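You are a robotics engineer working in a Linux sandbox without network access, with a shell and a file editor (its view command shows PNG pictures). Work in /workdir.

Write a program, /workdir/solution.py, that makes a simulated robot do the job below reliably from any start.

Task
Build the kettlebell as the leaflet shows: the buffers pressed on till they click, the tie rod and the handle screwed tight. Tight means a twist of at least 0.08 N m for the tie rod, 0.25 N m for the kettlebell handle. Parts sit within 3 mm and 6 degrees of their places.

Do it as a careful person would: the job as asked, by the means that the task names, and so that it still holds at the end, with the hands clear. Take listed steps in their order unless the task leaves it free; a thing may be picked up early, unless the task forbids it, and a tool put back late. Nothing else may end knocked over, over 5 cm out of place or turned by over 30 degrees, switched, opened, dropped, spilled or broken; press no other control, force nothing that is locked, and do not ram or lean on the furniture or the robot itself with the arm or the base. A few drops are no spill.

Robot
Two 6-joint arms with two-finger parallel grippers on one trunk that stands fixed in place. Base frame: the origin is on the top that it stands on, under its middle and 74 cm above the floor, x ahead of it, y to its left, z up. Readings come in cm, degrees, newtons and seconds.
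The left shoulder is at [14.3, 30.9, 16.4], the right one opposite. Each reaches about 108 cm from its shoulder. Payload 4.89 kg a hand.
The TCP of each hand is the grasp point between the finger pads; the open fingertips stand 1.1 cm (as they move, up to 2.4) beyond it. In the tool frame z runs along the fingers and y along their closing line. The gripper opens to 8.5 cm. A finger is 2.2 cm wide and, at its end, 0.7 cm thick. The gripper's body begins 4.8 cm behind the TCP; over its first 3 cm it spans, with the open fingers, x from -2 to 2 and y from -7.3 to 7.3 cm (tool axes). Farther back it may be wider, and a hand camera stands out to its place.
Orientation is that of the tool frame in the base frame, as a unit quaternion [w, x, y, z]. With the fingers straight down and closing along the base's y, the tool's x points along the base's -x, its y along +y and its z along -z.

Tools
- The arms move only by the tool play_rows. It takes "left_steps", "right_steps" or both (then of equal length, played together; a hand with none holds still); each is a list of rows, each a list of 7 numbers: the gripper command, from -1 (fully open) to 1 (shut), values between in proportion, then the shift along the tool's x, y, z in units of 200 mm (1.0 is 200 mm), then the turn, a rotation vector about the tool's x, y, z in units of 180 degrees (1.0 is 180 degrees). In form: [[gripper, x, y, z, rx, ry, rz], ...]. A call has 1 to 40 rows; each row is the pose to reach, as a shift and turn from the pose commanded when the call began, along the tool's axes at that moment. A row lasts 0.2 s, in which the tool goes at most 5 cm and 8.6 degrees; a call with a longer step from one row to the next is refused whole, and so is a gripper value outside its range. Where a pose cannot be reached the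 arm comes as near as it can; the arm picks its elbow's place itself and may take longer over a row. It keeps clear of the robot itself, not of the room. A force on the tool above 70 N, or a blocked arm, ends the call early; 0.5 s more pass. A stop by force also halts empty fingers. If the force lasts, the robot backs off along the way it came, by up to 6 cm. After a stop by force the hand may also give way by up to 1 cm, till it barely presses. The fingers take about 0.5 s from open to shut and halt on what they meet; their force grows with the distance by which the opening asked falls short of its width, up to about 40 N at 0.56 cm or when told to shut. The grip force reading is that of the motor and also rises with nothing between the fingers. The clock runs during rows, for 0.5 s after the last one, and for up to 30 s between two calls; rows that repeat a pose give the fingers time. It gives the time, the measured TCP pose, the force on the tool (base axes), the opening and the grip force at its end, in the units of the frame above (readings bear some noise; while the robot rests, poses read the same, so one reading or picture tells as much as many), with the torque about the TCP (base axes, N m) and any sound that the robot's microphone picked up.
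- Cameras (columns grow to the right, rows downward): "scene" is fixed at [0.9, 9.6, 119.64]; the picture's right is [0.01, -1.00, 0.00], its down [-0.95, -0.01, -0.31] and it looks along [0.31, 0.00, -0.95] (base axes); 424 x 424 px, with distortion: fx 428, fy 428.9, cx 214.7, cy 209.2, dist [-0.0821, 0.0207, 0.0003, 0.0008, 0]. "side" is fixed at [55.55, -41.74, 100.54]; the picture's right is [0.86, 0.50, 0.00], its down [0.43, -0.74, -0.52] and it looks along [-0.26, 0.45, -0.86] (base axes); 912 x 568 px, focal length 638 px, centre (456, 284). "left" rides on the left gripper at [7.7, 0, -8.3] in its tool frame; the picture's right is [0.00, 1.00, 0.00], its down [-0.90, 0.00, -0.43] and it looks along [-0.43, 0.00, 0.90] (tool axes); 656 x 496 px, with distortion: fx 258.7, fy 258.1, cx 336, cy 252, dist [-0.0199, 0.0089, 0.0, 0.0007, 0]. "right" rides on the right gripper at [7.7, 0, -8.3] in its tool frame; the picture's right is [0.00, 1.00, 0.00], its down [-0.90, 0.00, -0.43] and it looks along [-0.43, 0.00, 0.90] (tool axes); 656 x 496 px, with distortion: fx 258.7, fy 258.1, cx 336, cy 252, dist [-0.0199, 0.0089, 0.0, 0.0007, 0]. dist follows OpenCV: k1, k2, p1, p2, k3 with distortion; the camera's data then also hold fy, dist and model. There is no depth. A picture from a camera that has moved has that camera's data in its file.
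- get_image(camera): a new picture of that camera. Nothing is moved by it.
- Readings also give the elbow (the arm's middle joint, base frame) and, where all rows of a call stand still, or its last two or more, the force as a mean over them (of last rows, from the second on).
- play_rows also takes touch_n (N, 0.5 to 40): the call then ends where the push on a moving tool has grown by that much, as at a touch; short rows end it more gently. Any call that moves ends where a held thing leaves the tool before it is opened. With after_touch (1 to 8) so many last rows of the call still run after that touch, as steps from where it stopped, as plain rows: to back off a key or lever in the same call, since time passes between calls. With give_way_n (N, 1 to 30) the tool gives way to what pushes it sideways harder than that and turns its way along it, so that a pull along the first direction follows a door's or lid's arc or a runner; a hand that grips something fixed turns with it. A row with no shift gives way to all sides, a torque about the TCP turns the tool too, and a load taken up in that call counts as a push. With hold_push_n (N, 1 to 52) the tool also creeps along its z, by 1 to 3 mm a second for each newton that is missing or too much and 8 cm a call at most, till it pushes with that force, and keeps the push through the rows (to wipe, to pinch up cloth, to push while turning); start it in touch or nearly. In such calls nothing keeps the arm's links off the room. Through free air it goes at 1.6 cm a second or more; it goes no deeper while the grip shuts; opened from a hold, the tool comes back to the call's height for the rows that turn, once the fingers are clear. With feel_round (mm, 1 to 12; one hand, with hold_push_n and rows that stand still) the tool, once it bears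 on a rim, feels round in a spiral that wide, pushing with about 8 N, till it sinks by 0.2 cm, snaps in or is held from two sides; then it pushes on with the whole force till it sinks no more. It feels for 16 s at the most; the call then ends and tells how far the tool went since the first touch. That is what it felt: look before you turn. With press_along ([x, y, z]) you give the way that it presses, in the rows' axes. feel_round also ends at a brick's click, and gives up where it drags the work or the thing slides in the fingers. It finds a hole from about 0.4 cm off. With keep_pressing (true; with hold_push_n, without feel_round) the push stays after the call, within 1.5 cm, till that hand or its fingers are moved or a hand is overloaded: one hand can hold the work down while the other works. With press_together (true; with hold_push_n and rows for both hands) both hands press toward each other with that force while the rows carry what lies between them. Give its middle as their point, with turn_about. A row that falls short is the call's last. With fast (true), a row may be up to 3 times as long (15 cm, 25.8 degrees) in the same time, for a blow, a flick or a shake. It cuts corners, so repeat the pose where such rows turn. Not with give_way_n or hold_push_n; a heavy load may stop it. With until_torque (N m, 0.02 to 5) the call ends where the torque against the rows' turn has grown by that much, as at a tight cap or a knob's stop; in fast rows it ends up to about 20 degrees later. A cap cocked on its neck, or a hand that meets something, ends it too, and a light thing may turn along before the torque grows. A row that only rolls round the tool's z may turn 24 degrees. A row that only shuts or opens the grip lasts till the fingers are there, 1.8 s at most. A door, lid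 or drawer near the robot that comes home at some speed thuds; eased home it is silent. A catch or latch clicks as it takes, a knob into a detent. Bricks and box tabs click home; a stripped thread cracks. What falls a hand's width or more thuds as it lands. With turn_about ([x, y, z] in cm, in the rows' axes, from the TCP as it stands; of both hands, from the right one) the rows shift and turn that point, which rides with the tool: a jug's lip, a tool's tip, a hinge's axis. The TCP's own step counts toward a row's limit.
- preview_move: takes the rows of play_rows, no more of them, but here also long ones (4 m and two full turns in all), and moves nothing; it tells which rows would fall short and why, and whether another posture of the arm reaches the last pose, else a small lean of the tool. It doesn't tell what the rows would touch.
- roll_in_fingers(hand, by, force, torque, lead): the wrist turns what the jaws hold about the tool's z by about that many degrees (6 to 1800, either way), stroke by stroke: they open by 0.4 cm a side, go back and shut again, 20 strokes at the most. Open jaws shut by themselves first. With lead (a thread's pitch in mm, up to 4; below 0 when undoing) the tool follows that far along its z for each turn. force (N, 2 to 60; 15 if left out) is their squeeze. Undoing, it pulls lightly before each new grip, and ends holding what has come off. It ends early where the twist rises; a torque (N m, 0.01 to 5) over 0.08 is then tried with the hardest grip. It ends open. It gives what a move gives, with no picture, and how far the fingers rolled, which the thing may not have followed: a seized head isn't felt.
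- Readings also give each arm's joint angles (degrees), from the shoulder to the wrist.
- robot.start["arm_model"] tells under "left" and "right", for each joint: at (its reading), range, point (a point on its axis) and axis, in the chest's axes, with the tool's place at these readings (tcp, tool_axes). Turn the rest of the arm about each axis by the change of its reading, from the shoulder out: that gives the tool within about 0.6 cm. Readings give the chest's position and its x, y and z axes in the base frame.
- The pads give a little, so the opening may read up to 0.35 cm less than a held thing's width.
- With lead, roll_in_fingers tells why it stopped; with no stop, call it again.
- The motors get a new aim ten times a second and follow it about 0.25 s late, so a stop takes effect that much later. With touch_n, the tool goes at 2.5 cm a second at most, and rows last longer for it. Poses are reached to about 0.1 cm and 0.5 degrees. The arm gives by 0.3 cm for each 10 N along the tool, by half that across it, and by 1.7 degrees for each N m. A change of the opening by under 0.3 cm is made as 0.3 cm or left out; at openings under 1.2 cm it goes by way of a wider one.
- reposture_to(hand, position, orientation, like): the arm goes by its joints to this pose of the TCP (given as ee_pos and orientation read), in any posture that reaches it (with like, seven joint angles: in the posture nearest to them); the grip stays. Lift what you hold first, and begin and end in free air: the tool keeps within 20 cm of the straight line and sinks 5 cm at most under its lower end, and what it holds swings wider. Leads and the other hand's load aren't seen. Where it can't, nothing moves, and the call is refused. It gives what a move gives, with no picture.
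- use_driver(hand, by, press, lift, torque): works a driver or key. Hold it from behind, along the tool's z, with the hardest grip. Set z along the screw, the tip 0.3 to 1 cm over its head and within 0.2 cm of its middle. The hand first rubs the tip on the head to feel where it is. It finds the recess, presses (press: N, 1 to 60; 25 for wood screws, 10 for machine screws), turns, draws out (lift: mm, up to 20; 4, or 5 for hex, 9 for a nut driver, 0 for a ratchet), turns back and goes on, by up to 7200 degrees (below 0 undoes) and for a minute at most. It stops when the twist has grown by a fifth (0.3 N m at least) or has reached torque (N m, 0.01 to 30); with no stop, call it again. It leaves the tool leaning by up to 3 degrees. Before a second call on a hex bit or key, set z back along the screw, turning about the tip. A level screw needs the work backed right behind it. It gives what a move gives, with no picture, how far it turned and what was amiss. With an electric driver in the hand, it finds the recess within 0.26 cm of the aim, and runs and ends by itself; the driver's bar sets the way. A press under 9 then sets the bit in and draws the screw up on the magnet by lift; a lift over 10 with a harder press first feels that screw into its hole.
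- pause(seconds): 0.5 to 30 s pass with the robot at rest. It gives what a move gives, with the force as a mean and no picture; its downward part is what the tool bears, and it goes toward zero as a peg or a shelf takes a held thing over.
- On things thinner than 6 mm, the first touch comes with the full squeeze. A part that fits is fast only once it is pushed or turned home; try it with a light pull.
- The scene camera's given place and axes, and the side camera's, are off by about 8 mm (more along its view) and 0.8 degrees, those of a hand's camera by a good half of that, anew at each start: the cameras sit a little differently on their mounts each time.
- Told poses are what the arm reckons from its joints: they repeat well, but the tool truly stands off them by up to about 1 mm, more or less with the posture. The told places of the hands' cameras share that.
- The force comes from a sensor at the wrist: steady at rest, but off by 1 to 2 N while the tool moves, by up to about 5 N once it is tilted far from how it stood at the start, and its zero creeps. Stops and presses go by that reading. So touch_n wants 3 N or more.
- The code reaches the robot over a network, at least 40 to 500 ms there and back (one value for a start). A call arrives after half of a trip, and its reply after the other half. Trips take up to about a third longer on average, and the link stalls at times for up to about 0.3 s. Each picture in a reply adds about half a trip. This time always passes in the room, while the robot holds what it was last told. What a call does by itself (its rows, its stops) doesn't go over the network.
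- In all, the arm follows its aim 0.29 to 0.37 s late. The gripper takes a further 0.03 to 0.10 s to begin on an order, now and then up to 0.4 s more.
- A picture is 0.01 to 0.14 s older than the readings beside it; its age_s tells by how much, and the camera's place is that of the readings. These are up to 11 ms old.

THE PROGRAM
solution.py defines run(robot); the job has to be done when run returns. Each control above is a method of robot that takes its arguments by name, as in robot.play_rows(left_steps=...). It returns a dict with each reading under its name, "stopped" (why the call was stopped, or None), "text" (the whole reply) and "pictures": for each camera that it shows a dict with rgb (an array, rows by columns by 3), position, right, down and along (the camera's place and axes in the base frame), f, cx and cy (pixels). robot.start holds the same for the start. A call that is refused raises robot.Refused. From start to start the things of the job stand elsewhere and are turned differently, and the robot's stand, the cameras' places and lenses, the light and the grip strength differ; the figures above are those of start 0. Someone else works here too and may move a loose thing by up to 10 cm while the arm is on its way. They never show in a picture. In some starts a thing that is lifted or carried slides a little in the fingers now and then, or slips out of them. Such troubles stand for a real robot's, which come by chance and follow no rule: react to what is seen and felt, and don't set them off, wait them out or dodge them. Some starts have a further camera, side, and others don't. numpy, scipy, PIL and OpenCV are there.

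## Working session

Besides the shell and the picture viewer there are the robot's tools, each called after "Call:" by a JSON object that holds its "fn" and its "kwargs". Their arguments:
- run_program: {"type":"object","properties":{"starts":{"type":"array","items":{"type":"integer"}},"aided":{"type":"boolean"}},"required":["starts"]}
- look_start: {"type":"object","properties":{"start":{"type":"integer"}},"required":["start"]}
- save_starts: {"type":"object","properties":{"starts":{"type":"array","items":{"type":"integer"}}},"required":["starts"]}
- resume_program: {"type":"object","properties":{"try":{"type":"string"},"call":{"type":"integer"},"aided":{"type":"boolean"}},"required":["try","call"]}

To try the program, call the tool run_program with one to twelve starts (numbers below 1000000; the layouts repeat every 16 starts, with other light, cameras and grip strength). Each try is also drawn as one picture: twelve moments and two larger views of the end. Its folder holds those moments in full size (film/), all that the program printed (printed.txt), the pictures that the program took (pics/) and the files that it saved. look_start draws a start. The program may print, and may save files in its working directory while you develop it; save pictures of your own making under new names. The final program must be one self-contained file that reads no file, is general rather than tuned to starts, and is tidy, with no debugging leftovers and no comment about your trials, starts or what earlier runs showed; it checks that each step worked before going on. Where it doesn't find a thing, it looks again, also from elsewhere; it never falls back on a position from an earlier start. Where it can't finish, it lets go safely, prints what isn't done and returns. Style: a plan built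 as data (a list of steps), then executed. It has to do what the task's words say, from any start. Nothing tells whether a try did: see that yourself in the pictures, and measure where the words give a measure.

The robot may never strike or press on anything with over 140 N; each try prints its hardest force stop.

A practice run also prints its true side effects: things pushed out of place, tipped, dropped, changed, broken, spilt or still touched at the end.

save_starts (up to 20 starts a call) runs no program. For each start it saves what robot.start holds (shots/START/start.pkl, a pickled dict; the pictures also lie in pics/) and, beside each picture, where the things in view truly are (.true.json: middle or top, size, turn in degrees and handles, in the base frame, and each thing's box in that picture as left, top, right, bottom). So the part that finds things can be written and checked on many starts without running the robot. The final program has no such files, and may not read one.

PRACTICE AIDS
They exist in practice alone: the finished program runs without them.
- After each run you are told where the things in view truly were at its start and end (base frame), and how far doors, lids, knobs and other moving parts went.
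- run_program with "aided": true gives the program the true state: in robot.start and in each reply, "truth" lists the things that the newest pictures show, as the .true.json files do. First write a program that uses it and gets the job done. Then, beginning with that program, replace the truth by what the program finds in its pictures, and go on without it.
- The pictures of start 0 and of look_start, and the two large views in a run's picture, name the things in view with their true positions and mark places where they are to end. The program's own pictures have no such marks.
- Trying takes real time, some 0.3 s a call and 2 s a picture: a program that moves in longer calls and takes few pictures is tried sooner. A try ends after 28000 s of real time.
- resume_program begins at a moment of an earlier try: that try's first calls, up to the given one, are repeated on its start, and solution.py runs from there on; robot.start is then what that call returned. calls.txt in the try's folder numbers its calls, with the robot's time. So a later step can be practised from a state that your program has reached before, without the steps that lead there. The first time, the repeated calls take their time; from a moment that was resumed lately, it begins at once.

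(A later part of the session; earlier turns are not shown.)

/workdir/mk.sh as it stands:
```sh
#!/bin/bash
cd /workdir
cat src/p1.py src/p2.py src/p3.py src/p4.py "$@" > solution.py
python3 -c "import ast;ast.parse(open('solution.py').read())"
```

```bash
cd /workdir && sed -n 1,480p src/p4.py
```

```text
# ---------------------------------------------------------------- the job

@dataclass(frozen=True)
class Manner:
    """How a kind of part is handled; heights are those of the fingertips on the upright part."""
    count: int
    tip: float       # the height at which it is held
    width: float     # between the fingers
    play: float      # they open by this much more to take it,
    release: float   # and by this much more to leave it in the assembly
    seat: float      # the height of its foot in the assembly
    entry: float     # from this far over its seat on, it may touch
    hover: float     # it is held this far over its seat, and this far aside, to look at the seat
    aside: float
    across: tuple = ()   # the heights at which it is taken across when it lies
    faces: tuple = ()    # the heights of pairs of faces by which it can be taken when it lies


MANNERS = {
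    SHELL: Manner(1, 8.7, 4.39, 2.0, 1.6, 5.9, 3.6, 13.8, 9),
    CARRIER: Manner(1, 3.3, 2.6, 2.4, 1.4, 2.4, 2.2, 9.0, 8),
    HANDLE: Manner(1, 8.2, 2.55, 2.2, 2.4, 15.75, 1.5, 4.0, 0, faces=((-0.05, 3.0), (8.47, 11.03))),
    ROD: Manner(1, 11.0, 1.47, 2.5, 1.0, 2.1, 6.0, 13.0, 8, across=(10.5, 7.5, 4.5)),
    BUFFER: Manner(6, 0.27, 2.3, 2.2, 1.1, 9.3, 0.7, 5.5, 0, across=(0.7,), faces=((0, 1.14),)),
    WEIGHT: Manner(6, 5.4, 3.38, 2.2, 0.6, 2.4, 8.0, 10.6, 2, across=(4.8, 5.9, 1.0), faces=((0, 7.42),)),
}
TOPS = {CARRIER: joined(TUBE_TOP, *(moved(HOLE, seat) for seat in SEATS)), WEIGHT: WEIGHT_TOP,
        BUFFER: BUFFER_TOP, ROD: joined(ROD_TIP, barrel(0.75, 9, 12.3, 8)), SHELL: SHELL.outline}
TABLE = np.array([[-6, -60], [62, 68]])
CARRY_HEIGHT, BAR_OPENING = 11.0, 5.0
BLOCK = beads(*(((x, y, 1), (x, y, 4.2), 1.1) for x in (-1.3, 0, 1.3) for y in (-1.3, 0, 1.3)))
BUFFER_PUSH, ROD_TWIST, HANDLE_TWIST = 52, 0.14, 0.42
PITCH, LEAST_TURN = 0.15, 600
NEAR_BY = np.vstack([0 * Z, heading(np.array([0, 120, 240, 60, 180, 300])),
                     1.9 * heading(np.array([30, 150, 270, 90, 210, 330]))])
ATTEMPTS = 24

SURVEY = {"right": ((36, -8, 0), (36, -38, 0), (28, -22, 90), (18, -14, 0), (15, -4, -90), (18, 16, 60),
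                    (28, 22, 120)),
          "left": ((36, 40, 0), (34, 38, 70), (32, 24, -90), (22, -4, 20), (32, 32, 140))}
SECOND_LOOKS = ((34, -14), (16, 36), (42, 46), (14, -28), (10, 12), (44, -42), (44, 14))
GAUGING = ((120, 4, 21), (60, 6, 30), (0, 3, 21), (-60, 9, 24), (-100, 4, 21), (-30, -4, 28))


def lowest_corner(R, width):
    """The height of the fingertips' lowest corner over the TCP."""
    return min((R @ [x, 0, fingertip(width)])[2] for x in (-1.1, 1.1))


def pinch(width, yaw, tilt=0):
    """A tool pose whose pads are on the z axis and reach down to the origin."""
    R = downward(0 * Z, yaw, tilt).R
    pad = R @ [-0.5 * np.clip(tilt / 30, -1, 1), 0, fingertip(width) - 0.7]
    return Pose((-pad[0], -pad[1], -lowest_corner(R, width)), R)


def top_grip(kind, yaw, tilt=0):
    """The tool's pose on an upright part, in the part's frame."""
    return pinch(MANNERS[kind].width, yaw, tilt).raised(MANNERS[kind].tip)


@dataclass
class Grip:
    """The tool's pose in a loose part's frame; the straighter it is, the lower its rank."""
    thing: Thing
    pose: Pose
    width: float
    rank: int

    @property
    def tool(self):
        return self.thing.pose @ self.pose

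    def opening(self, snug):
        return min(self.width + MANNERS[self.thing.kind].play / (1 + snug), FULL_OPENING)


def grips_on(thing):
    kind, axis, tilts = thing.kind, thing.pose.R[:, 2], range(-45, 46, 15)
    manner = MANNERS[kind]
    if abs(axis[2]) > 0.7:
        footing = Pose() if axis[2] > 0 else kind.flip
        yaws = range(0, 360, 180 if kind is HANDLE else 15)
        poses = (footing @ top_grip(kind, yaw, tilt) for yaw in yaws for tilt in tilts)
        return [Grip(thing, pose, manner.width, round(180 - pose.lean)) for pose in poses]
    side, grips = unit(np.cross(Z, axis)), []
    holds = [(z, manner.width, 0) for z in manner.across]
    holds += [(np.mean(faces), np.ptp(faces), 90) for faces in manner.faces]
    for (z, width, yaw), half, tilt in itertools.product(holds, (0, 180), tilts):
        frame = Pose(thing.pose @ (z * Z), np.transpose([axis, side, np.cross(axis, side)]))
        reach = min(1.4, frame.p[2] - 0.3)
        pose = thing.pose.inverse() @ frame @ pinch(width, yaw + half, tilt).raised(-reach)
        rank = 150 + 10 * z + abs(tilt) if yaw else 180 - pose.lean + 100 * (z != manner.across[0])
        grips.append(Grip(thing, pose, width, round(rank)))
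    return grips


def ready(thing):
    """Whether a held part can go on to the assembly as it is held."""
    tool = thing.pose.inverse()
    if thing.kind is HANDLE:
        return tool.lean > 150 or tool.p[2] < 5
    if thing.kind is ROD:
        return tool.lean > 115 and tool.p[2] > 10
    return tool.lean > 172


def approach(pose, rise=CARRY_HEIGHT):
    """Tool poses on the way along its own axis, from this much higher to the pose."""
    way = unit(pose.R[:, 2] - Z * max(0, pose.R[2, 2] + 0.7) * 2)
    return [pose.shifted(share * way * rise / way[2]) for share in (1, 0.6, 0.3, 0)]


def gaze(point, yaw, tilt, roll, distance):
    """A tool pose from which the camera has a point in the clear part of its picture."""
    R = downward(point, yaw, tilt).R @ about(2, roll)
    return Pose(point - R @ [7.7 - 0.14 * distance, 0, distance - 8.3], R)


class Job:
    def __init__(self, robot):
        self.robot, self.arms = robot, Arms(robot)
        self.mover = Mover(self.arms, self.obstacles)
        self.mounts, self.gauged = {}, set()
        self.slants = itertools.cycle((0, 15, -15))   # each survey looks from other sides than the last
        self.base = self.block = None
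        self.loose, self.held, self.built = [], {}, []
        self.phantoms = []   # places where things were not as they had seemed
        self.misses = []     # tool poses at which a grip failed
        self.drops = []      # places where a part left the fingers
        self.balked = None   # the hand that could not get to the next seat
        self.bumped = None   # the held part that touched too early when it was to be put down
        self.caution = 0.08  # how much surer than other finds a weight has to be that lies far from these
        self.screwed = {ROD: 0, HANDLE: 0}   # how far they have been turned

    # ------------------------------------------------------------ what is known

    def count(self, kind):
        return sum(part.kind is kind for part in self.built)

    def filled(self, kind, seat):
        return any(part.kind is kind and length((part.pose.p - seat)[:2]) < 1 for part in self.built)

    def over_base(self, thing):
        return length((thing.middle - self.base.p)[:2]) < BASE.radius

    def missing(self, kind):
        known = (*self.loose, *self.held.values(), *self.built)
        return MANNERS[kind].count - sum(thing.kind is kind for thing in known)

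    def lost(self):
        return [kind for kind in MANNERS if self.missing(kind)]

    def obstacles(self, ignore=()):
        groups = [thing.balls for thing in self.loose if thing not in ignore]
        if self.base and BASE not in ignore:
            groups.append(placed(np.vstack([BASE.body, *(part.balls for part in self.built)]), self.base))
        if self.block and ROD not in ignore:
            groups.append(placed(BLOCK, self.block))
        return np.vstack([NO_BALLS, *groups])

    def assembly(self):
        """The base with what has been built into it, as a kind of its own."""
        if self.count(SHELL):
            lift = MANNERS[SHELL].seat * Z
            return replace(SHELL, core=SHELL.core + lift, outline=moved(SHELL.outline, lift))
        if not self.count(CARRIER):
            return BASE
        tops = [moved(top, seat + MANNERS[kind].seat * Z) for seat in SEATS
                for kind, top in [(BUFFER, BUFFER_TOP) if self.filled(BUFFER, seat) else
                                  (WEIGHT, WEIGHT_TOP) if self.filled(WEIGHT, seat) else (CARRIER, HOLE)]]
        return replace(BASE, rests=((Pose(), 360),), core=girdle(7.3, 6, 0, 8)[:, :3],
                       outline=joined(BOWL, moved(TUBE_TOP, MANNERS[CARRIER].seat * Z), *tops))

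    def on_assembly(self, view):
        """A view without what the assembly's own weights, the held part and loose parts hide."""
        weights = [placed(part.balls[:-1], self.base) for part in self.built if part.kind is WEIGHT]
        load = placed(self.mover.load[view.hand], view.tools[view.hand])
        return view.behind(np.vstack([load, self.obstacles([BASE]), *weights]))

    def hold(self, hand, thing):
        self.held[hand], self.mover.load[hand] = thing, thing.balls

    def unhold(self, hand):
        self.mover.load[hand] = NO_BALLS
        return self.held.pop(hand)

    def tool_for(self, hand, pose):
        """The tool's pose that gives the held part this pose."""
        return pose @ self.held[hand].pose.inverse()

    def height(self, hand, seat):
        """How far the held part stands over its seat."""
        return (self.arms.pose(hand) @ self.held[hand].pose).p[2] - seat.p[2]

    # ------------------------------------------------------------ looking

    def look(self, hand):
        arms, picture = self.arms, self.robot.get_image(camera=hand)["pictures"][hand]
        tools = {each: arms.pose(each) for each in HANDS}
        axes = Rotation.from_matrix(np.transpose([picture[axis] for axis in ("right", "down", "along")]))
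        self.mounts.setdefault(hand, tools[hand].inverse() @ Pose(picture["position"], axes.as_matrix()))
        robot = [self.mover.balls(each, arms.joints(each), max(arms.opening(each), 0.1))[0] for each in HANDS]
        return View(picture, hand, tools, self.mounts).behind(np.vstack([MAST, *robot]))

    def looks(self, hand, poses):
        """Pictures from those of the poses that the hand can get to."""
        return [self.look(hand) for pose in poses if self.mover.enter([Way(hand, [pose], 0, None)])]

    def looks_at(self, point, height=28):
        """Pictures of a place from up to three sides."""
        views = []
        for side in (-120, 0, 120):
            way = self.mover.enter(
                self.mover.way(hand, [downward((*(point[:2] + shift * heading(yaw)[:2]), height), yaw)],
                               cost=abs(shift) / 3)
                for hand in HANDS if hand not in self.held
                for yaw in range(side - 40, side + 41, 20) for shift in (2, -8, -16))
            if way:
                views.append(self.look(way.hand))
        return views

    def find_base(self, views, low, high):
        found = search(views, self.assembly(), low, high, 3)
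        self.base, _ = max([(self.base, 0.3), *found], key=lambda each: each[1])

    def gauge(self, hand, views):
        """Finds the base in a camera's pictures, and from closer ones how that camera truly sits."""
        mount, side = self.mounts.get(hand), 1 if hand == "right" else -1
        places = [pose for pose, _ in search(views, BASE, *TABLE, 4)] + [self.base] * bool(self.base)
        fits = [calibrated(views, mount, BASE.outline, pose) for pose in places if views]
        bases = leading(((support(counts), pose) for _, pose, counts in fits if support(counts) > 0.5), 1)
        if not bases:
            raise Setback("the base was not seen")
        self.base = bases[0]
        views = self.looks(hand, [downward(self.base.p + ahead * heading(side * yaw) + z * Z, side * yaw)
                                  for yaw, ahead, z in GAUGING])
        mount, base, counts = calibrated(views, mount, BASE.outline, self.base)
        if len(views) < 4 or np.any(counts[:, 1] <= 0.65 * counts[:, 0]):
            raise Setback(f"the {hand} camera could not be gauged")
        self.mounts[hand], self.base = mount, base
        self.gauged.add(hand)

    def has_room(self, thing):
        """Whether a thing that was seen can truly be there; behind the robot's columns none counts."""
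        cores, aloft, room = thing.balls[None] * [1, 1, 1, 0], thing.middle[2] > 4, self.mover.room
        parts = self.obstacles([BASE, ROD] if thing.kind is ROD else [BASE])
        assembly = self.obstacles([ROD, *self.loose]) * [1, 1, 1, 0.5 if aloft else 1]
        if thing.kind is SHELL and thing.pose.lean < 25 and thing.pose.p[2] > 5:
            assembly = NO_BALLS   # it is hollow, and may perch there
        robot = np.vstack([balls + [-behind, 0, 0, 0.8 * thing.balls[:, 3].min()]
                           for balls in self.mover.fixed.values() for behind in (0, 6)])
        return (ball_gaps(cores, np.vstack([parts, assembly, robot]))[0] > 0 and room.gaps(cores).min() > 0
                and room.on_bench(thing.middle) and (aloft or not self.over_base(thing)))

    def accept(self, views, kind, found, least):
        """Takes the surest of these finds for the missing parts of a kind."""
        def needs_block(pose):
            return kind is ROD and pose.lean < 10 and pose.p[2] < 1

        def doubt(pose):
            middle = pose @ kind.middle
            failures = sum(length(middle - place) < 1.5 for place in self.phantoms)
            off_block = needs_block(pose) and pose.gap(self.block or pose)[0] > 1.5
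            stray = all(length((middle - place)[:2]) > 15 for place in self.drops)
            rolled_far = stray and kind.shines(pose) and middle[2] < 2
            return 0.1 * failures + 0.2 * off_block + self.caution * rolled_far

        scored = [(sure - doubt(pose), pose) for pose, sure in found]
        for pose in leading((each for each in scored if each[0] > least), None):
            if self.missing(kind) and self.has_room(Thing(kind, pose)):
                self.loose.append(Thing(kind, pose))
                ends_swapped(views, self.loose[-1])
                if needs_block(pose):
                    self.block = pose

    def scan(self, views, low=TABLE[0], high=TABLE[1], rests=slice(None)):
        """Finds missing parts on the table, between two corners."""
        for kind in self.lost():
            clear = [view.behind(self.obstacles([ROD])) for view in views]
            self.accept(clear, kind, search(clear, kind, low, high, 2 * self.missing(kind) + 3, rests), 0.41)

    def claim_seats(self, views):
        """Counts a missing part as built in where it has fallen right into its seat."""
        kind = next((kind for kind in TOPS if self.count(kind) < MANNERS[kind].count), BUFFER)
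        for place in () if kind is BUFFER else SEATS if kind is WEIGHT else [0 * Z]:
            seat = Pose(place + MANNERS[kind].seat * Z)
            if self.missing(kind) and not self.filled(kind, place):
                if fit(views, TOPS[kind], self.base @ seat, (0.1, 0.1, 0, 0, 0, 0), (2, 1.5))[1] > 0.5:
                    self.built.append(Thing(kind, seat))

    def scan_aloft(self, views, low, high):
        """Finds missing parts that have fallen on the assembly or on other things."""
        clear = [view.behind(self.obstacles([ROD]) * [1, 1, 1, 0.8]) for view in views]
        self.claim_seats(views)
        for pitches, kind in itertools.product(((0,), (90, 60, 30)), self.lost()):
            if self.missing(kind):
                self.accept(clear, kind, search_aloft(clear, kind, low, high, pitches, self.has_room), 0.57)

    def survey(self):
        """Looks over the whole table, from more and more places while parts are missing."""
        views, slant, self.loose, self.mover.floor = [], next(self.slants), [], Mover.HIGH_FLOOR
        for hand in ("right", "left"):
            if hand not in self.held:
                self.arms.jaws(hand, FULL_OPENING)
                views += self.looks(hand, [downward((x + slant / 5, y, 36), yaw + slant)
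                                           for x, y, yaw in SURVEY[hand]])
            if hand not in self.gauged:
                self.gauge(hand, [view for view in views if view.hand == hand])
            corner = bench_corner(views)
            if corner is not None:
                self.mover.room = Room(corner, 0)
        self.find_base(views, self.base.p[:2] - 13, self.base.p[:2] + 13)
        self.scan(views, rests=slice(1))
        self.scan(views, rests=slice(1, None))
        for point in map(np.array, SECOND_LOOKS):
            if self.lost():
                self.scan(self.looks_at(point), point - 16, point + 16)
        if self.lost():
            self.caution = max(0, self.caution - 0.04)
        self.mover.floor = CARRY_HEIGHT - 1

    def look_round(self, point):
        """Looks anew round a place where something is amiss, and then everywhere if need be."""
        low, high = point[:2] - 14, point[:2] + 14
        views = self.looks_at(point)
        if length((point - self.base.p)[:2]) < 10:
            self.find_base(views, low, high)
        self.loose = [thing for thing in self.loose if np.abs(thing.middle - point)[:2].max() > 13]
        self.scan(views, low, high)
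        self.scan(views, low - 12, high + 12)
        if self.lost():
            self.scan_aloft(self.looks_at(self.base.p), self.base.p[:2] - 10, self.base.p[:2] + 10)
        if self.lost():
            self.survey()
            self.scan_aloft(views, low, high)

    def measure(self, view, thing, thorough):
        """Measures a loose part near where it was last seen; returns whether it is there."""
        turns = thing.kind is CARRIER or abs(thing.pose.R[2, 2]) < 0.7
        pose, sure = settle([view], thing.kind, thing.pose, (1, 1, 0, 0, 0, 8 * turns), thorough)
        if sure > 0.35:
            thing.pose = pose
        return sure > 0.35

    def refind(self, hand, grip):
        """Looks at a part from where the hand waits to take it."""
        thing, expected = grip.thing, grip.thing.middle
        view = self.look(hand).behind(self.obstacles([thing]))
        if not self.measure(view, thing, thorough=True):
            self.phantoms.append(expected)
            self.misses.append(grip.tool)
            raise Setback(f"the {thing.kind.name} is not where it was", expected)
        if ends_swapped([view], thing):
            raise Setback(f"the {thing.kind.name} is the other way round")
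        if length(thing.middle - expected) > 0.8:
            if self.mover.whim:   # it may only seem so from here
                self.misses.append(grip.tool)
            raise Setback(f"the {thing.kind.name} has moved a little")

    def inspect(self, hand, grip):
        """Looks at a part between the open fingers."""
        thing = grip.thing
        view = self.look(hand).behind(self.obstacles([thing]))
        seen = self.measure(view, thing, thorough=False)
        if seen and thing.kind is WEIGHT and thing.pose.lean < 10 and grip.rank < 10:
            if top_is_smooth(view, thing.pose):
                thing.pose = thing.pose @ WEIGHT.flip
                raise Setback("the weight stands on its pin")
        if ends_swapped([view], thing):
            raise Setback(f"the {thing.kind.name} is the other way round")

    def refind_base(self, view):
        turns = not self.count(SHELL)
        pose, sure = fit([view], self.assembly().outline, self.base, (0.3, 0.3, 0, 0, 0, 2 * turns))
        if sure < 0.35:
            raise Setback("the base is not where it was", self.base.p)
        self.base = pose

    def measure_grip(self, hand, views, offset=0 * Z):
        """Measures how a part sits in the fingers; it can slide between the pads and pivot there."""
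        thing, pads = self.held[hand], Pose(1.5 * Z)
        views = [view.bare() if thing.kind is ROD else view for view in views]  # it lies between the knuckles
        spin = 2 * (thing.kind in (CARRIER, HANDLE))
        near = (0.15, 0.05, 0.15, 0.5, 1.5, spin), (4, 3, 2, 1.5)
        far = (0.6, 0.05, 0.6, 0.5, 6, spin), (20, 14, 9, 6, 4, 3, 2, 1.5)

        def measured(slide, freedom, handicap):
            def grip(x):
                return nudged(pads.raised(slide), x) @ pads.inverse() @ thing.pose

            def trace(view, x):
                return view.trace(thing.kind.outline, view.tools[hand].shifted(offset) @ grip(x))

            x, counts = adjust(views, trace, *freedom)
            return support(counts) - handicap, grip(x)

        slid = 0
        if thing.kind is ROD and self.arms.opening(hand) < 1.2:   # it hangs by its thread
            slid = max(0, 15 - (thing.pose.inverse() @ pads).p[2])
        sure, pose = max((measured(slid, near, 0), measured(slid, far, 0.1), measured(slid + 0.8, far, 0.1),
                          *(measured(slid + slide, near, 0.05) for slide in (0.4, 0.8, 1.2))),
                         key=lambda each: each[0])
        middle = self.arms.pose(hand) @ pose @ thing.kind.middle
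        if sure < 0.28 or thing.kind is BUFFER and not views[0].shows(red, middle):
            raise Setback(f"the {thing.kind.name} is not seen at the fingertips")
        self.hold(hand, Thing(thing.kind, pose))

    # ------------------------------------------------------------ taking and putting down

    def ways_to_take(self, things, snug, ignore=()):
        """The ways to grip one of these parts, in groups from the straightest on."""
        def way(hand, grip):
            if not any(np.less(grip.tool.gap(miss), (1.5, 25)).all() for miss in self.misses):
                return self.mover.way(hand, approach(grip.tool), grip.opening(snug), [grip.thing, *ignore],
                                      cost=10 * (hand == self.balked), purpose=grip, snug=snug)

        grips = sorted((grip for thing in things for grip in grips_on(thing)), key=lambda grip: grip.rank)
        for _, group in itertools.groupby(grips, key=lambda grip: grip.rank):
            yield itertools.starmap(way, itertools.product(HANDS, group))

    def in_the_way(self, things):
        """The loose parts without which one of these could be taken."""
        for thing in things:
            others = [other for other in self.loose if other is not thing and other.kind is not ROD]
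            for other in sorted(others, key=lambda other: ball_gaps(other.balls[None], thing.balls)[0])[:3]:
                if any(map(any, self.ways_to_take([thing], True, [other]))):
                    yield other

    def pick(self, things):
        """Takes one of these parts; returns the hand, or None where none can be got at."""
        for snug in (False, True):
            for ways in map(best_of, self.ways_to_take(things, snug)):
                way = self.mover.enter(ways)
                if way:
                    self.take(way.hand, way.purpose, snug)
                    return way.hand
                self.misses += [way.purpose.tool for way in ways]
        return None

    def take(self, hand, grip, snug):
        arms, thing = self.arms, grip.thing
        arms.jaws(hand, grip.opening(snug))
        self.refind(hand, grip)
        above, *_, at = approach(grip.tool)
        arms.move(hand, above)
        if arms.line(hand, at, step=2, touch_n=5):
            self.misses.append(at)
            arms.line(hand, above)
            raise Setback(f"the fingers met something at the {thing.kind.name}", thing.middle)
        self.inspect(hand, grip)
        arms.jaws(hand, 0)
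        if abs(arms.opening(hand) - grip.width) > 0.55:
            self.misses.append(at)
            arms.jaws(hand, grip.opening(snug))
            arms.line(hand, above, step=2.5)
            raise Setback(f"the fingers missed the {thing.kind.name}", thing.middle)
        pose, held_at = arms.pose(hand).inverse() @ thing.pose, grip.pose.p * Z
        self.loose.remove(thing)
        self.hold(hand, Thing(thing.kind, pose.shifted((grip.pose.inverse() @ held_at - pose @ held_at) * Y)))
        arms.move(hand, above, step=0.5 if self.over_base(thing) else 2.5)

    def ways_to_shove(self, thing):
        """The ways for shut fingers to push a part on the table to where it has more room."""
        others, balls = self.obstacles([thing]), thing.balls
        for ahead in heading(np.arange(0, 360, 15)):
            room = ball_gaps(np.array([balls + [*far * ahead, 0] for far in (0, 2, 4, 6)]), others)
            if room.min() < min(room[0], 0) - 0.3 or length((thing.middle + 6 * ahead - self.base.p)[:2]) < 9:
                continue
            behind = np.max((thing.middle - balls[:, :3]) @ ahead + balls[:, 3]) + 1.3
            place = (thing.middle - behind * ahead) * [1, 1, 0] + 0.3 * Z
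            for yaw, tilt, far in itertools.product(range(0, 360, 30), range(-45, 46, 15), (3.5, 6.5)):
                start = pinch(0, bearing(ahead) + yaw, tilt).shifted(place)
                end = start.shifted(far * ahead)
                poses = [*approach(start), start.toward(end, 0.5), *approach(end)[::-1]]
                for hand in HANDS:
                    yield self.mover.way(hand, poses, 0.1, [thing], purpose=thing, snug=True,
                                         cost=abs(tilt) / 30 - far - min(room[-1], 3))
```

```bash
cd /workdir && sed -n 481,950p src/p4.py
```

```text
    def shove(self, things):
        """Pushes one of these hemmed-in parts out into the open, if that can be done."""
        way = next(filter(None, (self.mover.enter(self.ways_to_shove(thing)) for thing in things)), None)
        if way:
            arms, hand = self.arms, way.hand
            arms.jaws(hand, 0)
            if not arms.line(hand, way.poses[3], step=2, touch_n=5):
                arms.line(hand, way.poses[5], step=0.5, touch_n=15, free=False)
            arms.move(hand, approach(arms.aim[hand])[0], step=2.5)
            arms.jaws(hand, FULL_OPENING)
            self.look_round(way.purpose.middle)
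        return way

    def free_spots(self, kind, near, wanted):
        """Some places on the table with room for a part, each with a cost. The best are roomy, near and
        in the middle of the table; a part that was in the way of wanted ones goes well away."""
        spots = table_grid((14, -54), (48, 52), 4).reshape(-1, 3)
        size = {WEIGHT: 4.5, ROD: 8}.get(kind, kind.radius)
        room = ball_gaps(np.c_[spots + 3 * Z, np.full(len(spots), size)][:, None], self.obstacles())
        cost = length((spots - near)[:, :2]) / 15 - room.clip(max=5)
        cost += (24 - spots[:, 0]).clip(0) + (np.abs(spots[:, 1]) - 35).clip(0) / 3
        for place in (*self.phantoms, *(thing.middle for thing in wanted), *[near] * bool(wanted)):
            cost += (12 + size - length((spots - place)[:, :2])).clip(0)
        chosen = []
        for k in np.argsort(cost):
            apart = all(length(spots[k] - spot) > 7 for spot, _ in chosen)
            if room[k] > 0 and apart and self.mover.room.on_bench(spots[k] - size):
                chosen.append((spots[k], cost[k]))
        return chosen[:10]

    def awkwardness(self, thing):
        """Up to 2 for a part that could not be taken straight where it is."""
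        for k, ways in zip(range(2), self.ways_to_take([thing], False)):
            if any(way and self.mover.can_clear(way) for way in ways):
                return k
        return 2

    def ways_to_put(self, hand, rest, opening, wanted):
        """The ways to bring the held part to this rest on the table, or the tie rod into its block."""
        kind, grip = self.held[hand].kind, self.held[hand].pose.inverse()
        level = 0 if abs(grip.R[2, 1]) > 0.7 else -bearing(grip.R[:, 1])
        to_block = kind is ROD and rest.lean < 10
        spots = [(self.block.p, 0)] if to_block else self.free_spots(kind, self.arms.pose(hand).p, wanted)
        centred = rest.shifted(-(rest @ kind.middle) * [1, 1, 0])
        for (spot, cost), yaw, roll in itertools.product(spots, range(0, 360, 30), (0, 180)):
            part = upright(spot, yaw) @ centred @ upright(0 * Z, level + roll)
            tool = part @ grip
            drop = max(0, 0.2 - tool.p[2] - lowest_corner(tool.R, self.arms.opening(hand)))
            tool = tool.raised(drop)
            way = self.mover.way(hand, [tool.raised(CARRY_HEIGHT), tool, *approach(tool)[::-1]], opening,
                                 cost=cost / 2, purpose=Thing(kind, part))
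            if way and drop < (1.3 if kind is BUFFER else 0.8):
                yield replace(way, merit=way.merit - 5 * self.awkwardness(way.purpose))

    def put_down(self, hand, wanted=()):
        """Sets the held part down, upright if that can be done; the tie rod is rather laid down.
        A part that touches too early at two places hangs lower than it did, and is let go there."""
        arms, kind = self.arms, self.held[hand].kind
        opening = min(arms.opening(hand) + MANNERS[kind].play, FULL_OPENING)
        rests = [rest for rest, _ in kind.rests][::-1 if kind is ROD else 1]
        rests += [kind.flip] if self.held[hand].pose.lean < 45 else []
        ways = (self.mover.enter(self.ways_to_put(hand, rest, opening, wanted)) for rest in rests)
        way = next(filter(None, ways), None)
        if way is None:
            raise Setback(f"there is no place to put the {kind.name} down")
        tool, place = way.poses[1], way.purpose.middle
        early = arms.line(hand, tool.raised(6 if kind is ROD else 2), step=2, touch_n=8)
        if not early:
            arms.line(hand, tool.raised(-0.15), step=0.3, touch_n=4, free=False)
        elif self.bumped is not self.held[hand]:
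            self.bumped = self.held[hand]
            self.phantoms.append(place)
            raise Setback(f"there is no room for the {kind.name}", place)
        arms.jaws(hand, opening)
        self.unhold(hand)
        self.loose.append(way.purpose)
        arms.move(hand, way.poses[-1], step=2.5)
        if early:
            self.drops.append(place)
            raise Setback(f"the {kind.name} had sagged in the fingers", place)

    def fetch(self, kind):
        """Returns a hand that holds such a part. What has to be taken askew, or is in the way,
        is first set down at a better place."""
        for _ in range(8):
            for hand, held in list(self.held.items()):
                if held.kind is kind and ready(held):
                    return hand
                self.put_down(hand, [thing for thing in self.loose if thing.kind is kind is not held.kind])
            things = [thing for thing in self.loose if thing.kind is kind]
            things = list(filter(self.over_base, things)) or things
            if not things:
                raise Setback(f"no {kind.name} is in sight", [self.base.p, *self.drops][-1])
            if not (self.pick(things) or self.pick(list(self.in_the_way(things))) or self.shove(things)):
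                self.misses.clear()
                raise Setback(f"the {kind.name} is out of reach", things[0].middle)
        raise Setback(f"the {kind.name} cannot be taken from above")

    # ------------------------------------------------------------ building in

    def bring(self, kind, foot, yaws, mark=None):
        """Fetches a part and holds it over its seat, with the fingers at one of these yaws on the
        base. A mark is the outline round the seat that the part has to meet. Returns hand and seat."""
        manner, hand = MANNERS[kind], self.fetch(kind)
        grip = self.held[hand].pose.inverse()
        spin = 0 if kind is CARRIER else bearing(grip.R[:, 1])

        def way_in(yaw):
            tool = self.base @ upright(foot, yaw - spin) @ grip
            above = tool.raised(manner.hover)
            poses = [above.shifted(manner.aside * np.cross(tool.R[:, 1], Z)), above, tool]
            return self.mover.way(hand, poses, manner.width + manner.release, [BASE], purpose=yaw - spin)

        way = self.mover.enter(map(way_in, yaws))
        self.balked = None if way else hand
        if way is None:
            raise NoWay(f"the seat of the {kind.name} is out of reach")
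        view = self.look(hand)
        self.refind_base(self.on_assembly(view))
        base = self.base
        if mark:
            pose, sure = fit([self.on_assembly(view)], mark, base, (0.1, 0.1, 0, 0, 0, 0), (3, 2, 1.5))
            base = pose if sure > 0.3 and pose.gap(base)[0] < 0.3 else base
        self.measure_grip(hand, [view])
        seat = base @ upright(foot, way.purpose)
        self.arms.move(hand, self.tool_for(hand, seat.raised(manner.hover)))
        return hand, seat

    def feel_round(self, hand, force):
        down = (-Z @ self.arms.aim[hand].R).tolist()
        self.arms.play(hand, [self.arms.aim[hand]] * 2, hold_push_n=force, feel_round=4, press_along=down)

    def lower(self, hand, seat, force, tolerance):
        """Lowers the held part till it rests on its seat, feeling round where it catches."""
        arms, kind = self.arms, self.held[hand].kind
        entry, beyond = seat.raised(MANNERS[kind].entry + 0.6), seat.raised(-0.8)
        arms.move(hand, self.tool_for(hand, entry), step=2, touch_n=8)
        for _ in range(3):
            self.measure_grip(hand, [self.look(hand)])
            arms.move(hand, self.tool_for(hand, entry))
            touched = arms.line(hand, self.tool_for(hand, beyond), step=0.4, touch_n=force, free=False)
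            if touched and self.height(hand, seat) > tolerance:
                self.feel_round(hand, force + 4)
            if touched and abs(self.height(hand, seat)) <= tolerance:
                return
            arms.move(hand, self.tool_for(hand, entry), step=2)
        raise Setback(f"the {kind.name} does not go into its seat")

    def let_go(self, hand, foot, yaw=0):
        """Leaves the held part in the assembly."""
        kind = self.held[hand].kind
        self.arms.jaws(hand, MANNERS[kind].width + MANNERS[kind].release)
        self.unhold(hand)
        self.built.append(Thing(kind, upright(foot, yaw)))

    def insert(self, kind, foot, yaws, force, tolerance, mark=None):
        if not self.filled(kind, foot):
            hand, seat = self.bring(kind, foot, yaws, mark)
            self.lower(hand, seat, force, tolerance)
            self.let_go(hand, foot)
            self.arms.move(hand, approach(self.arms.aim[hand], 7)[0], step=2.5)

    def insert_carrier(self):
        self.insert(CARRIER, MANNERS[CARRIER].seat * Z, range(0, 360, 60), 6, 0.35)

    def insert_weight(self, k):
        lift = MANNERS[WEIGHT].seat * Z
        holes = joined(*(moved(HOLE, seat) for seat in SEATS if not self.filled(WEIGHT, seat)), TUBE_TOP)
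        self.insert(WEIGHT, SEATS[k] + lift, (60 * k, 60 * k + 180), 6, 0.45, moved(holes, lift))

    def insert_rod(self):
        tube = moved(TUBE_TOP, MANNERS[CARRIER].seat * Z)
        self.insert(ROD, MANNERS[ROD].seat * Z, range(0, 360, 30), 5, 0.5, tube)

    def probe(self, hand, seats, high, low, force):
        """Lowers the held part from one height to another over these seats in turn, till it gets
        down without a touch; returns that seat."""
        arms = self.arms
        for seat in seats:
            above, below = (self.tool_for(hand, seat.raised(height)) for height in (high, low))
            arms.line(hand, above, step=0.4, free=False)
            if not arms.line(hand, below, step=0.2, touch_n=force, free=False):
                return seat
        arms.line(hand, above, step=0.4, free=False)
        raise Setback(f"the {self.held[hand].kind.name} does not go into its seat")

    def close_shell(self):
        """Held, the shell can wedge in the base. So it is left to sink home once its lip is in."""
        arms, manner, hole = self.arms, MANNERS[SHELL], Pose(9.85 * Z)
        if self.count(SHELL):
            return
        hand, seat = self.bring(SHELL, manner.seat * Z, range(0, 360, 30))
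        arms.move(hand, self.tool_for(hand, seat.raised(manner.entry + 0.6)), step=2, touch_n=8)
        self.measure_grip(hand, [self.look(hand)])
        seat = self.probe(hand, [seat.shifted(0.12 * each) for each in NEAR_BY], manner.entry, 1.2, 10)
        swung = [seat @ hole @ Pose(0 * Z, turn(0.5 * each)) @ hole.inverse() for each in NEAR_BY]
        self.probe(hand, swung, 1.2, 0.33, 4)
        self.let_go(hand, manner.seat * Z)
        arms.rise(hand, 5)
        seen, sure = fit([self.look(hand)], SHELL.outline, seat.raised(0.2), (0.1, 0.1, 0.3, 1, 1, 0))
        if sure < 0.4 or (seen @ hole).p[2] - (seat @ hole).p[2] > 0.27:
            self.built.pop()
            self.loose.append(Thing(SHELL, seen))
            raise Setback("the shell is not down on the base")

    def push_on(self, buffer):
        """Pushes on a buffer with shut fingers, harder and harder till it clicks."""
        arms, place = self.arms, self.base @ buffer.pose.p + (1.2 + fingertip(0)) * Z
        tops = [downward(place, self.base.yaw + yaw) for yaw in range(0, 360, 30)]
        way = self.mover.enter(self.mover.way(hand, [top.raised(6), top], 0.1, [BASE])
                               for hand in HANDS for top in tops)
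        if way is None:
            raise NoWay("a buffer is out of reach")
        hand, (above, top) = way.hand, way.poses
        arms.jaws(hand, 0)
        arms.move(hand, top.raised(1.5))
        arms.line(hand, top.raised(-0.5), step=0.2, touch_n=4, free=False)
        start, resting, clicks = arms.aim[hand], arms.force(hand)[2], arms.clicks
        for depth in np.arange(0.7, 3.6, 0.3):
            if arms.clicks > clicks or arms.force(hand)[2] - resting > BUFFER_PUSH:
                break
            arms.line(hand, start.raised(-depth), step=0.3, free=False)
        arms.move(hand, above, step=2.5)

    def press_buffer(self, k):
        pin = moved(WEIGHT_TOP, SEATS[k] + MANNERS[WEIGHT].seat * Z)
        self.insert(BUFFER, SEATS[k] + MANNERS[BUFFER].seat * Z, (60 * k, 60 * k + 180), 4, 0.42, pin)
        newest_first = [part for part in self.built[::-1] if part.kind is BUFFER]
        for buffer in newest_first:
            if self.arms.clicks <= k:
                self.push_on(buffer)
        if self.arms.clicks <= k:
            self.built.remove(newest_first[0])
            raise Setback("the buffer did not click", self.base.p)

    def screw_rod(self):
        arms, rod = self.arms, self.built[-1]
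        opening = MANNERS[ROD].width + MANNERS[ROD].play

        def way_to(hand, yaw):
            tool = self.base @ rod.pose @ top_grip(ROD, yaw)
            way = self.mover.way(hand, [tool.raised(7), tool], opening, [BASE])
            return way and replace(way, merit=way.merit - abs(joints_for(hand, tool)[5]) / 60)

        way = self.mover.enter(way_to(hand, yaw) for hand in HANDS for yaw in range(0, 360, 30))
        if way is None:
            raise NoWay("the tie rod is out of reach")
        hand = way.hand
        arms.jaws(hand, opening)
        arms.move(hand, way.poses[1], step=2, touch_n=5)
        for _ in range(6):
            angle, tight = arms.roll(hand, by=1080, force=15, torque=ROD_TWIST, lead=10 * PITCH)
            self.screwed[ROD] += angle
            if tight:
                break
        arms.jaws(hand, opening)
        arms.rise(hand, 7)
        self.check_screwed(ROD, tight)

    def check_screwed(self, kind, tight):
        if not tight:
            raise Stuck(f"the {kind.name} does not get tight")
        if self.screwed[kind] < LEAST_TURN:
            raise Stuck(f"the {kind.name} jams on its thread")

    def meeting(self, giver, x, y, z, yaw, end):
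        """The giver's way to a place where the other hand can take the handle's top bar, or None."""
        mover, boss, bar = self.mover, self.held[giver].pose.inverse(), top_grip(HANDLE, end)
        offer = Pose((x, y, z), about(2, yaw + 180 * (giver == "right")) @ about(0, 45))
        ways = [mover.way(hand, approach(offer @ grip, 7), BAR_OPENING, purpose=grip)
                for hand, grip in ((giver, boss), (OTHER[giver], bar))]
        if not all(ways):
            return None
        giving, taking = (mover.balls(way.hand, joints_for(way.hand, way.poses[-1]), BAR_OPENING)
                          for way in ways)
        if ball_gaps(giving, taking[0])[0] < 1:
            return None
        return mover.way(giver, [offer @ boss], cost=z / 10 - sum(way.merit for way in ways), purpose=ways)

    def hand_over(self, giver):
        """Passes the handle, held by its boss, to the other hand, which takes its top bar."""
        arms, mover, taker = self.arms, self.mover, OTHER[giver]
        places = itertools.product((28, 38), range(-30, 31, 12), (14, 24), (-30, 0, 30), (0, 180))
        arms.jaws(taker, BAR_OPENING)
        for way in best_of(self.meeting(giver, *place) for place in places):
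            giving, taking = way.purpose
            if mover.enter([way]) and mover.enter([taking], past=True):
                break
        else:
            raise NoWay("the hands cannot meet")
        self.measure_grip(giver, [self.look(giver), self.look(taker)])
        above, *_, at = approach(arms.pose(giver) @ self.held[giver].pose @ taking.purpose, 7)
        arms.move(taker, above)
        arms.move(taker, at, step=2, touch_n=5)
        arms.jaws(taker, 0)
        if abs(arms.opening(taker) - MANNERS[HANDLE].width) > 0.45:
            raise Setback("the fingers missed the handle's bar")
        arms.jaws(giver, BAR_OPENING)
        self.unhold(giver)
        self.hold(taker, Thing(HANDLE, taking.purpose.inverse()))
        arms.move(giver, giving.poses[0], step=2.5)
        return taker

    def watch(self, hand, point, facing):
        """Pictures of a point under the other hand, from both sides of a direction."""
        mover, views = self.mover, []
        for side in (-1, 1):
            ways = (mover.way(hand, [gaze(point, facing + side * swing, tilt, roll, 25)])
                    for swing in (25, 45) for tilt in (-50, -40) for roll in (0, 90, 180, 270))
            if mover.enter(ways, past=True):
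                views.append(self.look(hand))
        if not views:
            raise Setback("the handle cannot be watched")
        return views

    def swing(self, hand, angle, step, **options):
        """Turns the tool about the tie rod, following the thread."""
        start = Pose(self.base.p).inverse() @ self.arms.aim[hand]
        angles = np.linspace(0, angle, math.ceil(abs(angle) / step) + 1)[1:]
        poses = [upright(self.base.p + PITCH * each / 360 * Z, each) @ start for each in angles]
        return self.arms.play(hand, poses, free=False, **options)

    def begin_stroke(self, hand, grip, yaws, height):
        """Goes over the handle's seat, at one of these yaws; returns that seat and the turn that is free."""
        def stroke(yaw, angle):
            seat = upright(self.base.p + MANNERS[HANDLE].seat * Z, yaw)
            poses = [seat.raised(height), *(seat @ upright(0 * Z, share * angle) for share in (0, 0.5, 1))]
            return self.mover.way(hand, [pose @ grip for pose in poses], BAR_OPENING, [BASE], cost=angle / 10,
                                  purpose=(seat, angle))

        way = self.mover.enter(itertools.starmap(stroke, itertools.product(yaws, (-175, -145, -100, -60))))
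        if way is None:
            raise NoWay("the seat of the handle is out of reach")
        return way.purpose

    def start_handle(self):
        arms, manner = self.arms, MANNERS[HANDLE]
        hand = self.fetch(HANDLE)
        if self.held[hand].pose.lean < 150:
            hand = self.hand_over(hand)
        facing = bearing(self.base.p - SHOULDER * MIRROR[OTHER[hand]])
        yaws = facing + np.array([70, 90, 110, 250, 270, 290])
        seat, angle = self.begin_stroke(hand, self.held[hand].pose.inverse(), yaws, manner.hover)
        self.refind_base(self.on_assembly(self.look(hand)))
        seat = upright(self.base.p + manner.seat * Z, seat.yaw)
        arms.move(hand, self.tool_for(hand, seat.raised(manner.hover)))
        views = self.watch(OTHER[hand], self.base.p + 21 * Z, facing)
        seen, _ = fit(views, self.assembly().outline, self.base, (0.2, 0.2, 0.1, 0, 0, 0))
        self.measure_grip(hand, views, seen.p - self.base.p)
        arms.move(hand, self.tool_for(hand, seat.raised(manner.entry + 0.5)))
        arms.line(hand, self.tool_for(hand, seat), step=0.25, touch_n=5, free=False)
        if self.height(hand, seat) > 0.95:
            self.feel_round(hand, 8)
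        if self.height(hand, seat) > 0.95:
            arms.rise(hand, 3)
            raise Setback("the handle does not find the thread")
        self.swing(hand, angle, 6, hold_push_n=5)
        self.let_go(hand, manner.seat * Z, arms.pose(hand).yaw - self.base.yaw)
        arms.rise(hand, 7)

    def twist_handle(self, hand):
        """One stroke from above the handle; returns whether it has come tight."""
        arms, manner, handle = self.arms, MANNERS[HANDLE], self.built[-1]
        grip, yaw = top_grip(HANDLE, 0).raised(0.3), (self.base @ handle.pose).yaw
        seat, angle = self.begin_stroke(hand, grip, (yaw, yaw + 180), 7)
        arms.move(hand, seat @ grip, step=2, touch_n=8)
        resting = arms.torque(hand)[2]
        arms.jaws(hand, 0)
        if abs(arms.opening(hand) - manner.width) > 0.45:
            raise Setback("the fingers missed the handle's bar")
        stalled = self.swing(hand, angle, 6, until_torque=0.25)
        for _ in range(9 if stalled else 0):
            if arms.torque(hand)[2] - resting > HANDLE_TWIST:
                break
            self.swing(hand, -3, 1.5)
        tight = arms.torque(hand)[2] - resting > HANDLE_TWIST
        self.screwed[HANDLE] += wrap((seat @ grip).yaw - arms.pose(hand).yaw - 90) + 90
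        arms.jaws(hand, manner.width + manner.release)
        handle.pose = upright(handle.pose.p, arms.pose(hand).yaw - self.base.yaw)
        arms.rise(hand, 7)
        if stalled and not tight:   # the whole kettlebell may have slid
            self.refind_base(self.on_assembly(self.look(hand)))
        return tight

    def tighten_handle(self):
        hand = min(HANDS, key=lambda hand: length((self.arms.pose(hand).p - self.base.p)[:2]))
        self.check_screwed(HANDLE, any(self.twist_handle(hand) for _ in range(24)))

    # ------------------------------------------------------------ when things go wrong

    def back_out(self):
        """Brings the hands back into the open; returns where a part was lost, if one was."""
        arms, place = self.arms, None
        for hand in HANDS:
            if hand in self.held and arms.opening(hand) < 0.8:
                self.unhold(hand)
                place = arms.pose(hand).p
                self.drops.append(place)
            if hand not in self.held and arms.grip[hand] == 1:
                arms.jaws(hand, min(arms.opening(hand) + 1.5, FULL_OPENING))
            if self.mover.slack(hand, arms.joints(hand))[0, -2:].min() < 0:
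                arms.line(hand, approach(arms.aim[hand], 8)[0], step=2.5)
        return place

    def recover(self, setback, afresh):
        """Clears the hands and, if something is amiss at a place, looks there. The tie rod and
        the handle are hard to put down; they stay in the hand unless they are to be taken afresh."""
        lost_at = self.back_out()
        place = setback.place if lost_at is None else lost_at
        for hand in HANDS if isinstance(setback, NoWay) else ():
            self.mover.stand_off(hand)
        for hand, thing in list(self.held.items()):
            if afresh or thing.kind not in (ROD, HANDLE):
                self.put_down(hand)
        if place is not None:
            self.look_round(place)
        elif afresh and isinstance(setback, NoWay):   # what bars the way may not truly be there
            self.survey()

    def attempt(self, action, *arguments):
        """Tries a step till it works; one that keeps failing is tried in other ways than the best."""
        setback = None
        for failures in range(ATTEMPTS):
            self.mover.whim = 2 * min(failures // 3, 2)
            try:
                if setback:
                    self.recover(setback, afresh=failures % 3 == 0)
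                return action(self, *arguments)
            except (Setback, self.robot.Refused) as caught:
                setback = caught if isinstance(caught, Setback) else Setback(caught)
                print("Trying again:", caught)
        raise Stuck(str(setback))

    def withdraw(self):
        """Puts down what is still held, and takes the hands up and away."""
        self.back_out()
        for hand in HANDS:
            if hand in self.held:
                self.put_down(hand)
            here = self.arms.pose(hand)
            if here.p[2] < 40:
                self.mover.enter([Way(hand, [here.raised(rise)], rise, None) for rise in (12, 6)], past=True)


PLAN = [
    ("find the parts", Job.survey),
    ("put the carrier into the base", Job.insert_carrier),
    *[(f"put weight {k + 1} into the carrier", Job.insert_weight, k) for k in range(6)],
    *[(f"press buffer {k + 1} on its weight", Job.press_buffer, k) for k in range(6)],
    ("stand the tie rod in the carrier", Job.insert_rod),
    ("screw the tie rod tight", Job.screw_rod),
    ("put on the top shell", Job.close_shell),
    ("start the handle on the thread", Job.start_handle),
    ("screw the handle tight", Job.tighten_handle),
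    ("take the hands clear", Job.withdraw),
]


def run(robot):
    job, steps = Job(robot), list(PLAN)
    try:
        while steps:
            job.attempt(*steps[0][1:])
            steps.pop(0)
        print("The kettlebell is built.")
    except Stuck as reason:
        print(f"Stopped: {reason}. Not done: " + "; ".join(name for name, *_ in steps))
        with contextlib.suppress(Stuck):
            job.attempt(Job.withdraw)
```

```bash
cd /workdir && ./mk.sh dev/hook.py && cat dev/hook.py | head -120
```

```text
# ---- DEV HOOK
import pickle, traceback, time, os
np.set_printoptions(precision=2, suppress=True, linewidth=220)
_LOG = open("log.txt", "w", buffering=1)
_S = {"n": 0, "v": 0, "job": None, "depth": 0}
def _log(*a): print("  " * _S["depth"], *a, file=_LOG, sep="")
def _f(x):
    if isinstance(x, Pose): return f"<{x.p} yaw {x.yaw:.1f} lean {x.lean:.1f}>"
    if isinstance(x, Thing): return f"{x.kind.name}{_f(x.pose)}"
    if isinstance(x, Kind): return x.name
    if isinstance(x, Grip): return f"{_f(x.thing)} rank {x.rank}"
    if isinstance(x, View): return x.name
    if isinstance(x, (list, tuple)): return "[" + ", ".join(map(_f, x[:6])) + "]"
    if isinstance(x, float): return f"{x:.2f}"
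    if isinstance(x, Way): return f"way {x.hand} {_f(x.poses[0])} m{x.merit:.1f}"
    if callable(x): return "f"
    if isinstance(x, np.ndarray) and x.size > 14: return "arr"
    return str(x).replace("\n", "")
class _Robot:
    def __init__(s, r): s.r, s.start, s.Refused = r, r.start, r.Refused
    def __getattr__(s, name):
        def call(**k):
            _S["n"] += 1
            r = getattr(s.r, name)(**k)
            if name == "get_image":
                _S["pic"] = r["pictures"][k["camera"]]; _S["truth"] = r.get("truth"); return r
            if name == "preview_move":
                if "fall short" in r["text"]: _log(f"#{_S['n']} PREVIEW ", r["text"][:200])
                return r
            h = k.get("hand") or ("left" if "left_steps" in k else "right")
            w, *xyz = r[h + "_orientation"]; P = Pose(r[h + "_ee_pos"], Rotation.from_quat([*xyz, w]).as_matrix())
            o = {a: b for a, b in k.items() if not a.endswith(("_steps", "along"))}
            heard = [l for l in r["text"].splitlines() if l.startswith("heard")]
            _log(f"#{_S['n']} t{r['t']:.0f} {h[0].upper()} {len(k.get(h + '_steps', []))}r {o or ''} {P.p} y{wrap(P.yaw - 180):.1f} l{180 - P.lean:.1f} w{r[h + '_width']} F{np.array(r[h + '_force']).round(1)} T{np.array(r[h + '_torque'])} {(r['stopped'] or '')[:70]} {heard or ''}")
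            if name != "play_rows" or "feel_round" in k: _log("   TEXT ", " | ".join(l for l in r["text"].splitlines() if not l.startswith(("left_", "right_", "chest", "t:")))[:400])
            return r
        return call
_settle = settle
def settle(views, kind, guess, *a):
    q = _S.get("quiet"); _S["quiet"] = True; r = _settle(views, kind, guess, *a); _S["quiet"] = q
    if not q: _log(f"settle {(r[0].p - guess.p)} {r[1]:.2f}")
    return r
def _wrap(owner, name, after=None):
    f = getattr(owner, name) if owner else globals()[name]
    def g(*a, **k):
        _log(f"> {name} " + " ".join(map(_f, a[1 if owner else 2:])))
        _S["depth"] += 1; t = time.process_time()
        try:
            r = f(*a, **k)
            extra = after(*a) if after else ""
            if r is not None or extra or time.process_time() - t > 3: _log(f"= {_f(r) if r is not None else ''} {extra} ({time.process_time() - t:.1f}s)")
            return r
        except Exception as e:
            _log(f"! {type(e).__name__} {e}"); raise
        finally: _S["depth"] -= 1
    if owner: setattr(owner, name, g)
    else: globals()[name] = g
_look = Job.look
def _plain(job):
    P = lambda p: None if p is None else (p.p, p.R)
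    return dict(base=P(job.base), block=P(job.block), room=(job.mover.room.corner, job.mover.room.doubt), floor=job.mover.floor,
                loose=[(t.kind.name, P(t.pose)) for t in job.loose], built=[(t.kind.name, P(t.pose)) for t in job.built],
                held={h: (t.kind.name, P(t.pose)) for h, t in job.held.items()}, mounts={h: P(m) for h, m in job.mounts.items()})
def _look2(self, hand):
    v = _look(self, hand); _S["v"] += 1; v.name = f"v{_S['v']}"
    _log(f"#{_S['n']} LOOK {v.name} {hand}")
    read = {k: x for k, x in self.arms.reading.items() if k != "pictures"}
    pickle.dump(dict(pic=_S["pic"], hand=hand, read=read, state=_plain(self), truth=_S["truth"], call=_S["n"]), open(v.name + ".pkl", "wb"))
    return v
Job.look = _look2
_adjust = adjust
def adjust(views, trace, spread, spans):
    x, c = _adjust(views, trace, spread, spans)
    if not _S.get("quiet"): _log(f"adjust x{x} sup {support(c):.2f} n{c.sum(0)}")
    return x, c
_search = search
def search(views, kind, *a, **k):
    _S["quiet"] = True; r = _search(views, kind, *a, **k); _S["quiet"] = False
    _log(f"search {kind.name} ", " ".join(f"{p.p[:2].round(1)}{s:.2f}" for p, s in r if s > 0.2)); return r
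_aloft = search_aloft
def search_aloft(views, kind, *a, **k):
    _S["quiet"] = True; r = _aloft(views, kind, *a, **k); _S["quiet"] = False
    _log(f"aloft {kind.name} ", " ".join(f"{(p @ kind.middle).round(1)}l{p.lean:.0f}:{s:.2f}" for p, s in r if s > 0.25)); return r
for _n, _a in dict(scan_aloft=lambda j, *a: "missing " + _f(j.lost()), survey=None, gauge=lambda j, *a: _f(j.base), scan=lambda j, *a: "missing " + _f([k for k in MANNERS if j.missing(k)]), look_round=None,
                   refind=lambda j, v, g, *a: _f(g.thing), inspect=None, refind_base=lambda j, *a: _f(j.base), measure_grip=lambda j, h, *a: _f(j.held[h]),
                   take=None, shove=None, put_down=None, bring=None, lower=lambda j, h, s, *a: f"height {j.height(h, s):.2f}", let_go=None, push_on=None, hand_over=None,
                   watch=None, recover=None, withdraw=None, looks_at=None, **globals().get("_MORE", {})).items():
    if hasattr(Job, _n): _wrap(Job, _n, _a)
_travel = Mover.travel
def _travel2(self, hand, target, then=(), past=False):
    try: _travel(self, hand, target, then, past)
    except NoWay as e:
        _log(f"NoWay {hand} {_f(target)} {e}"); raise
Mover.travel = _travel2
_attempt = Job.attempt
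def _attempt2(self, action, *a):
    _log(f"===== {action.__name__} {a if len(str(a)) < 9 else ''} call {_S['n']}")
    pickle.dump((_plain(self), self.arms.grip), open(f"state{_S['n']}.pkl", "wb"))
    return _attempt(self, action, *a)
Job.attempt = _attempt2
_run = run
def run(robot):
    t = time.process_time()
    try: _run(_Robot(robot))
    except Exception:
        _log(traceback.format_exc()); print("CRASH", traceback.format_exc()[-700:])
    print(f"calls {_S['n']} cpu {time.process_time() - t:.0f}")
```

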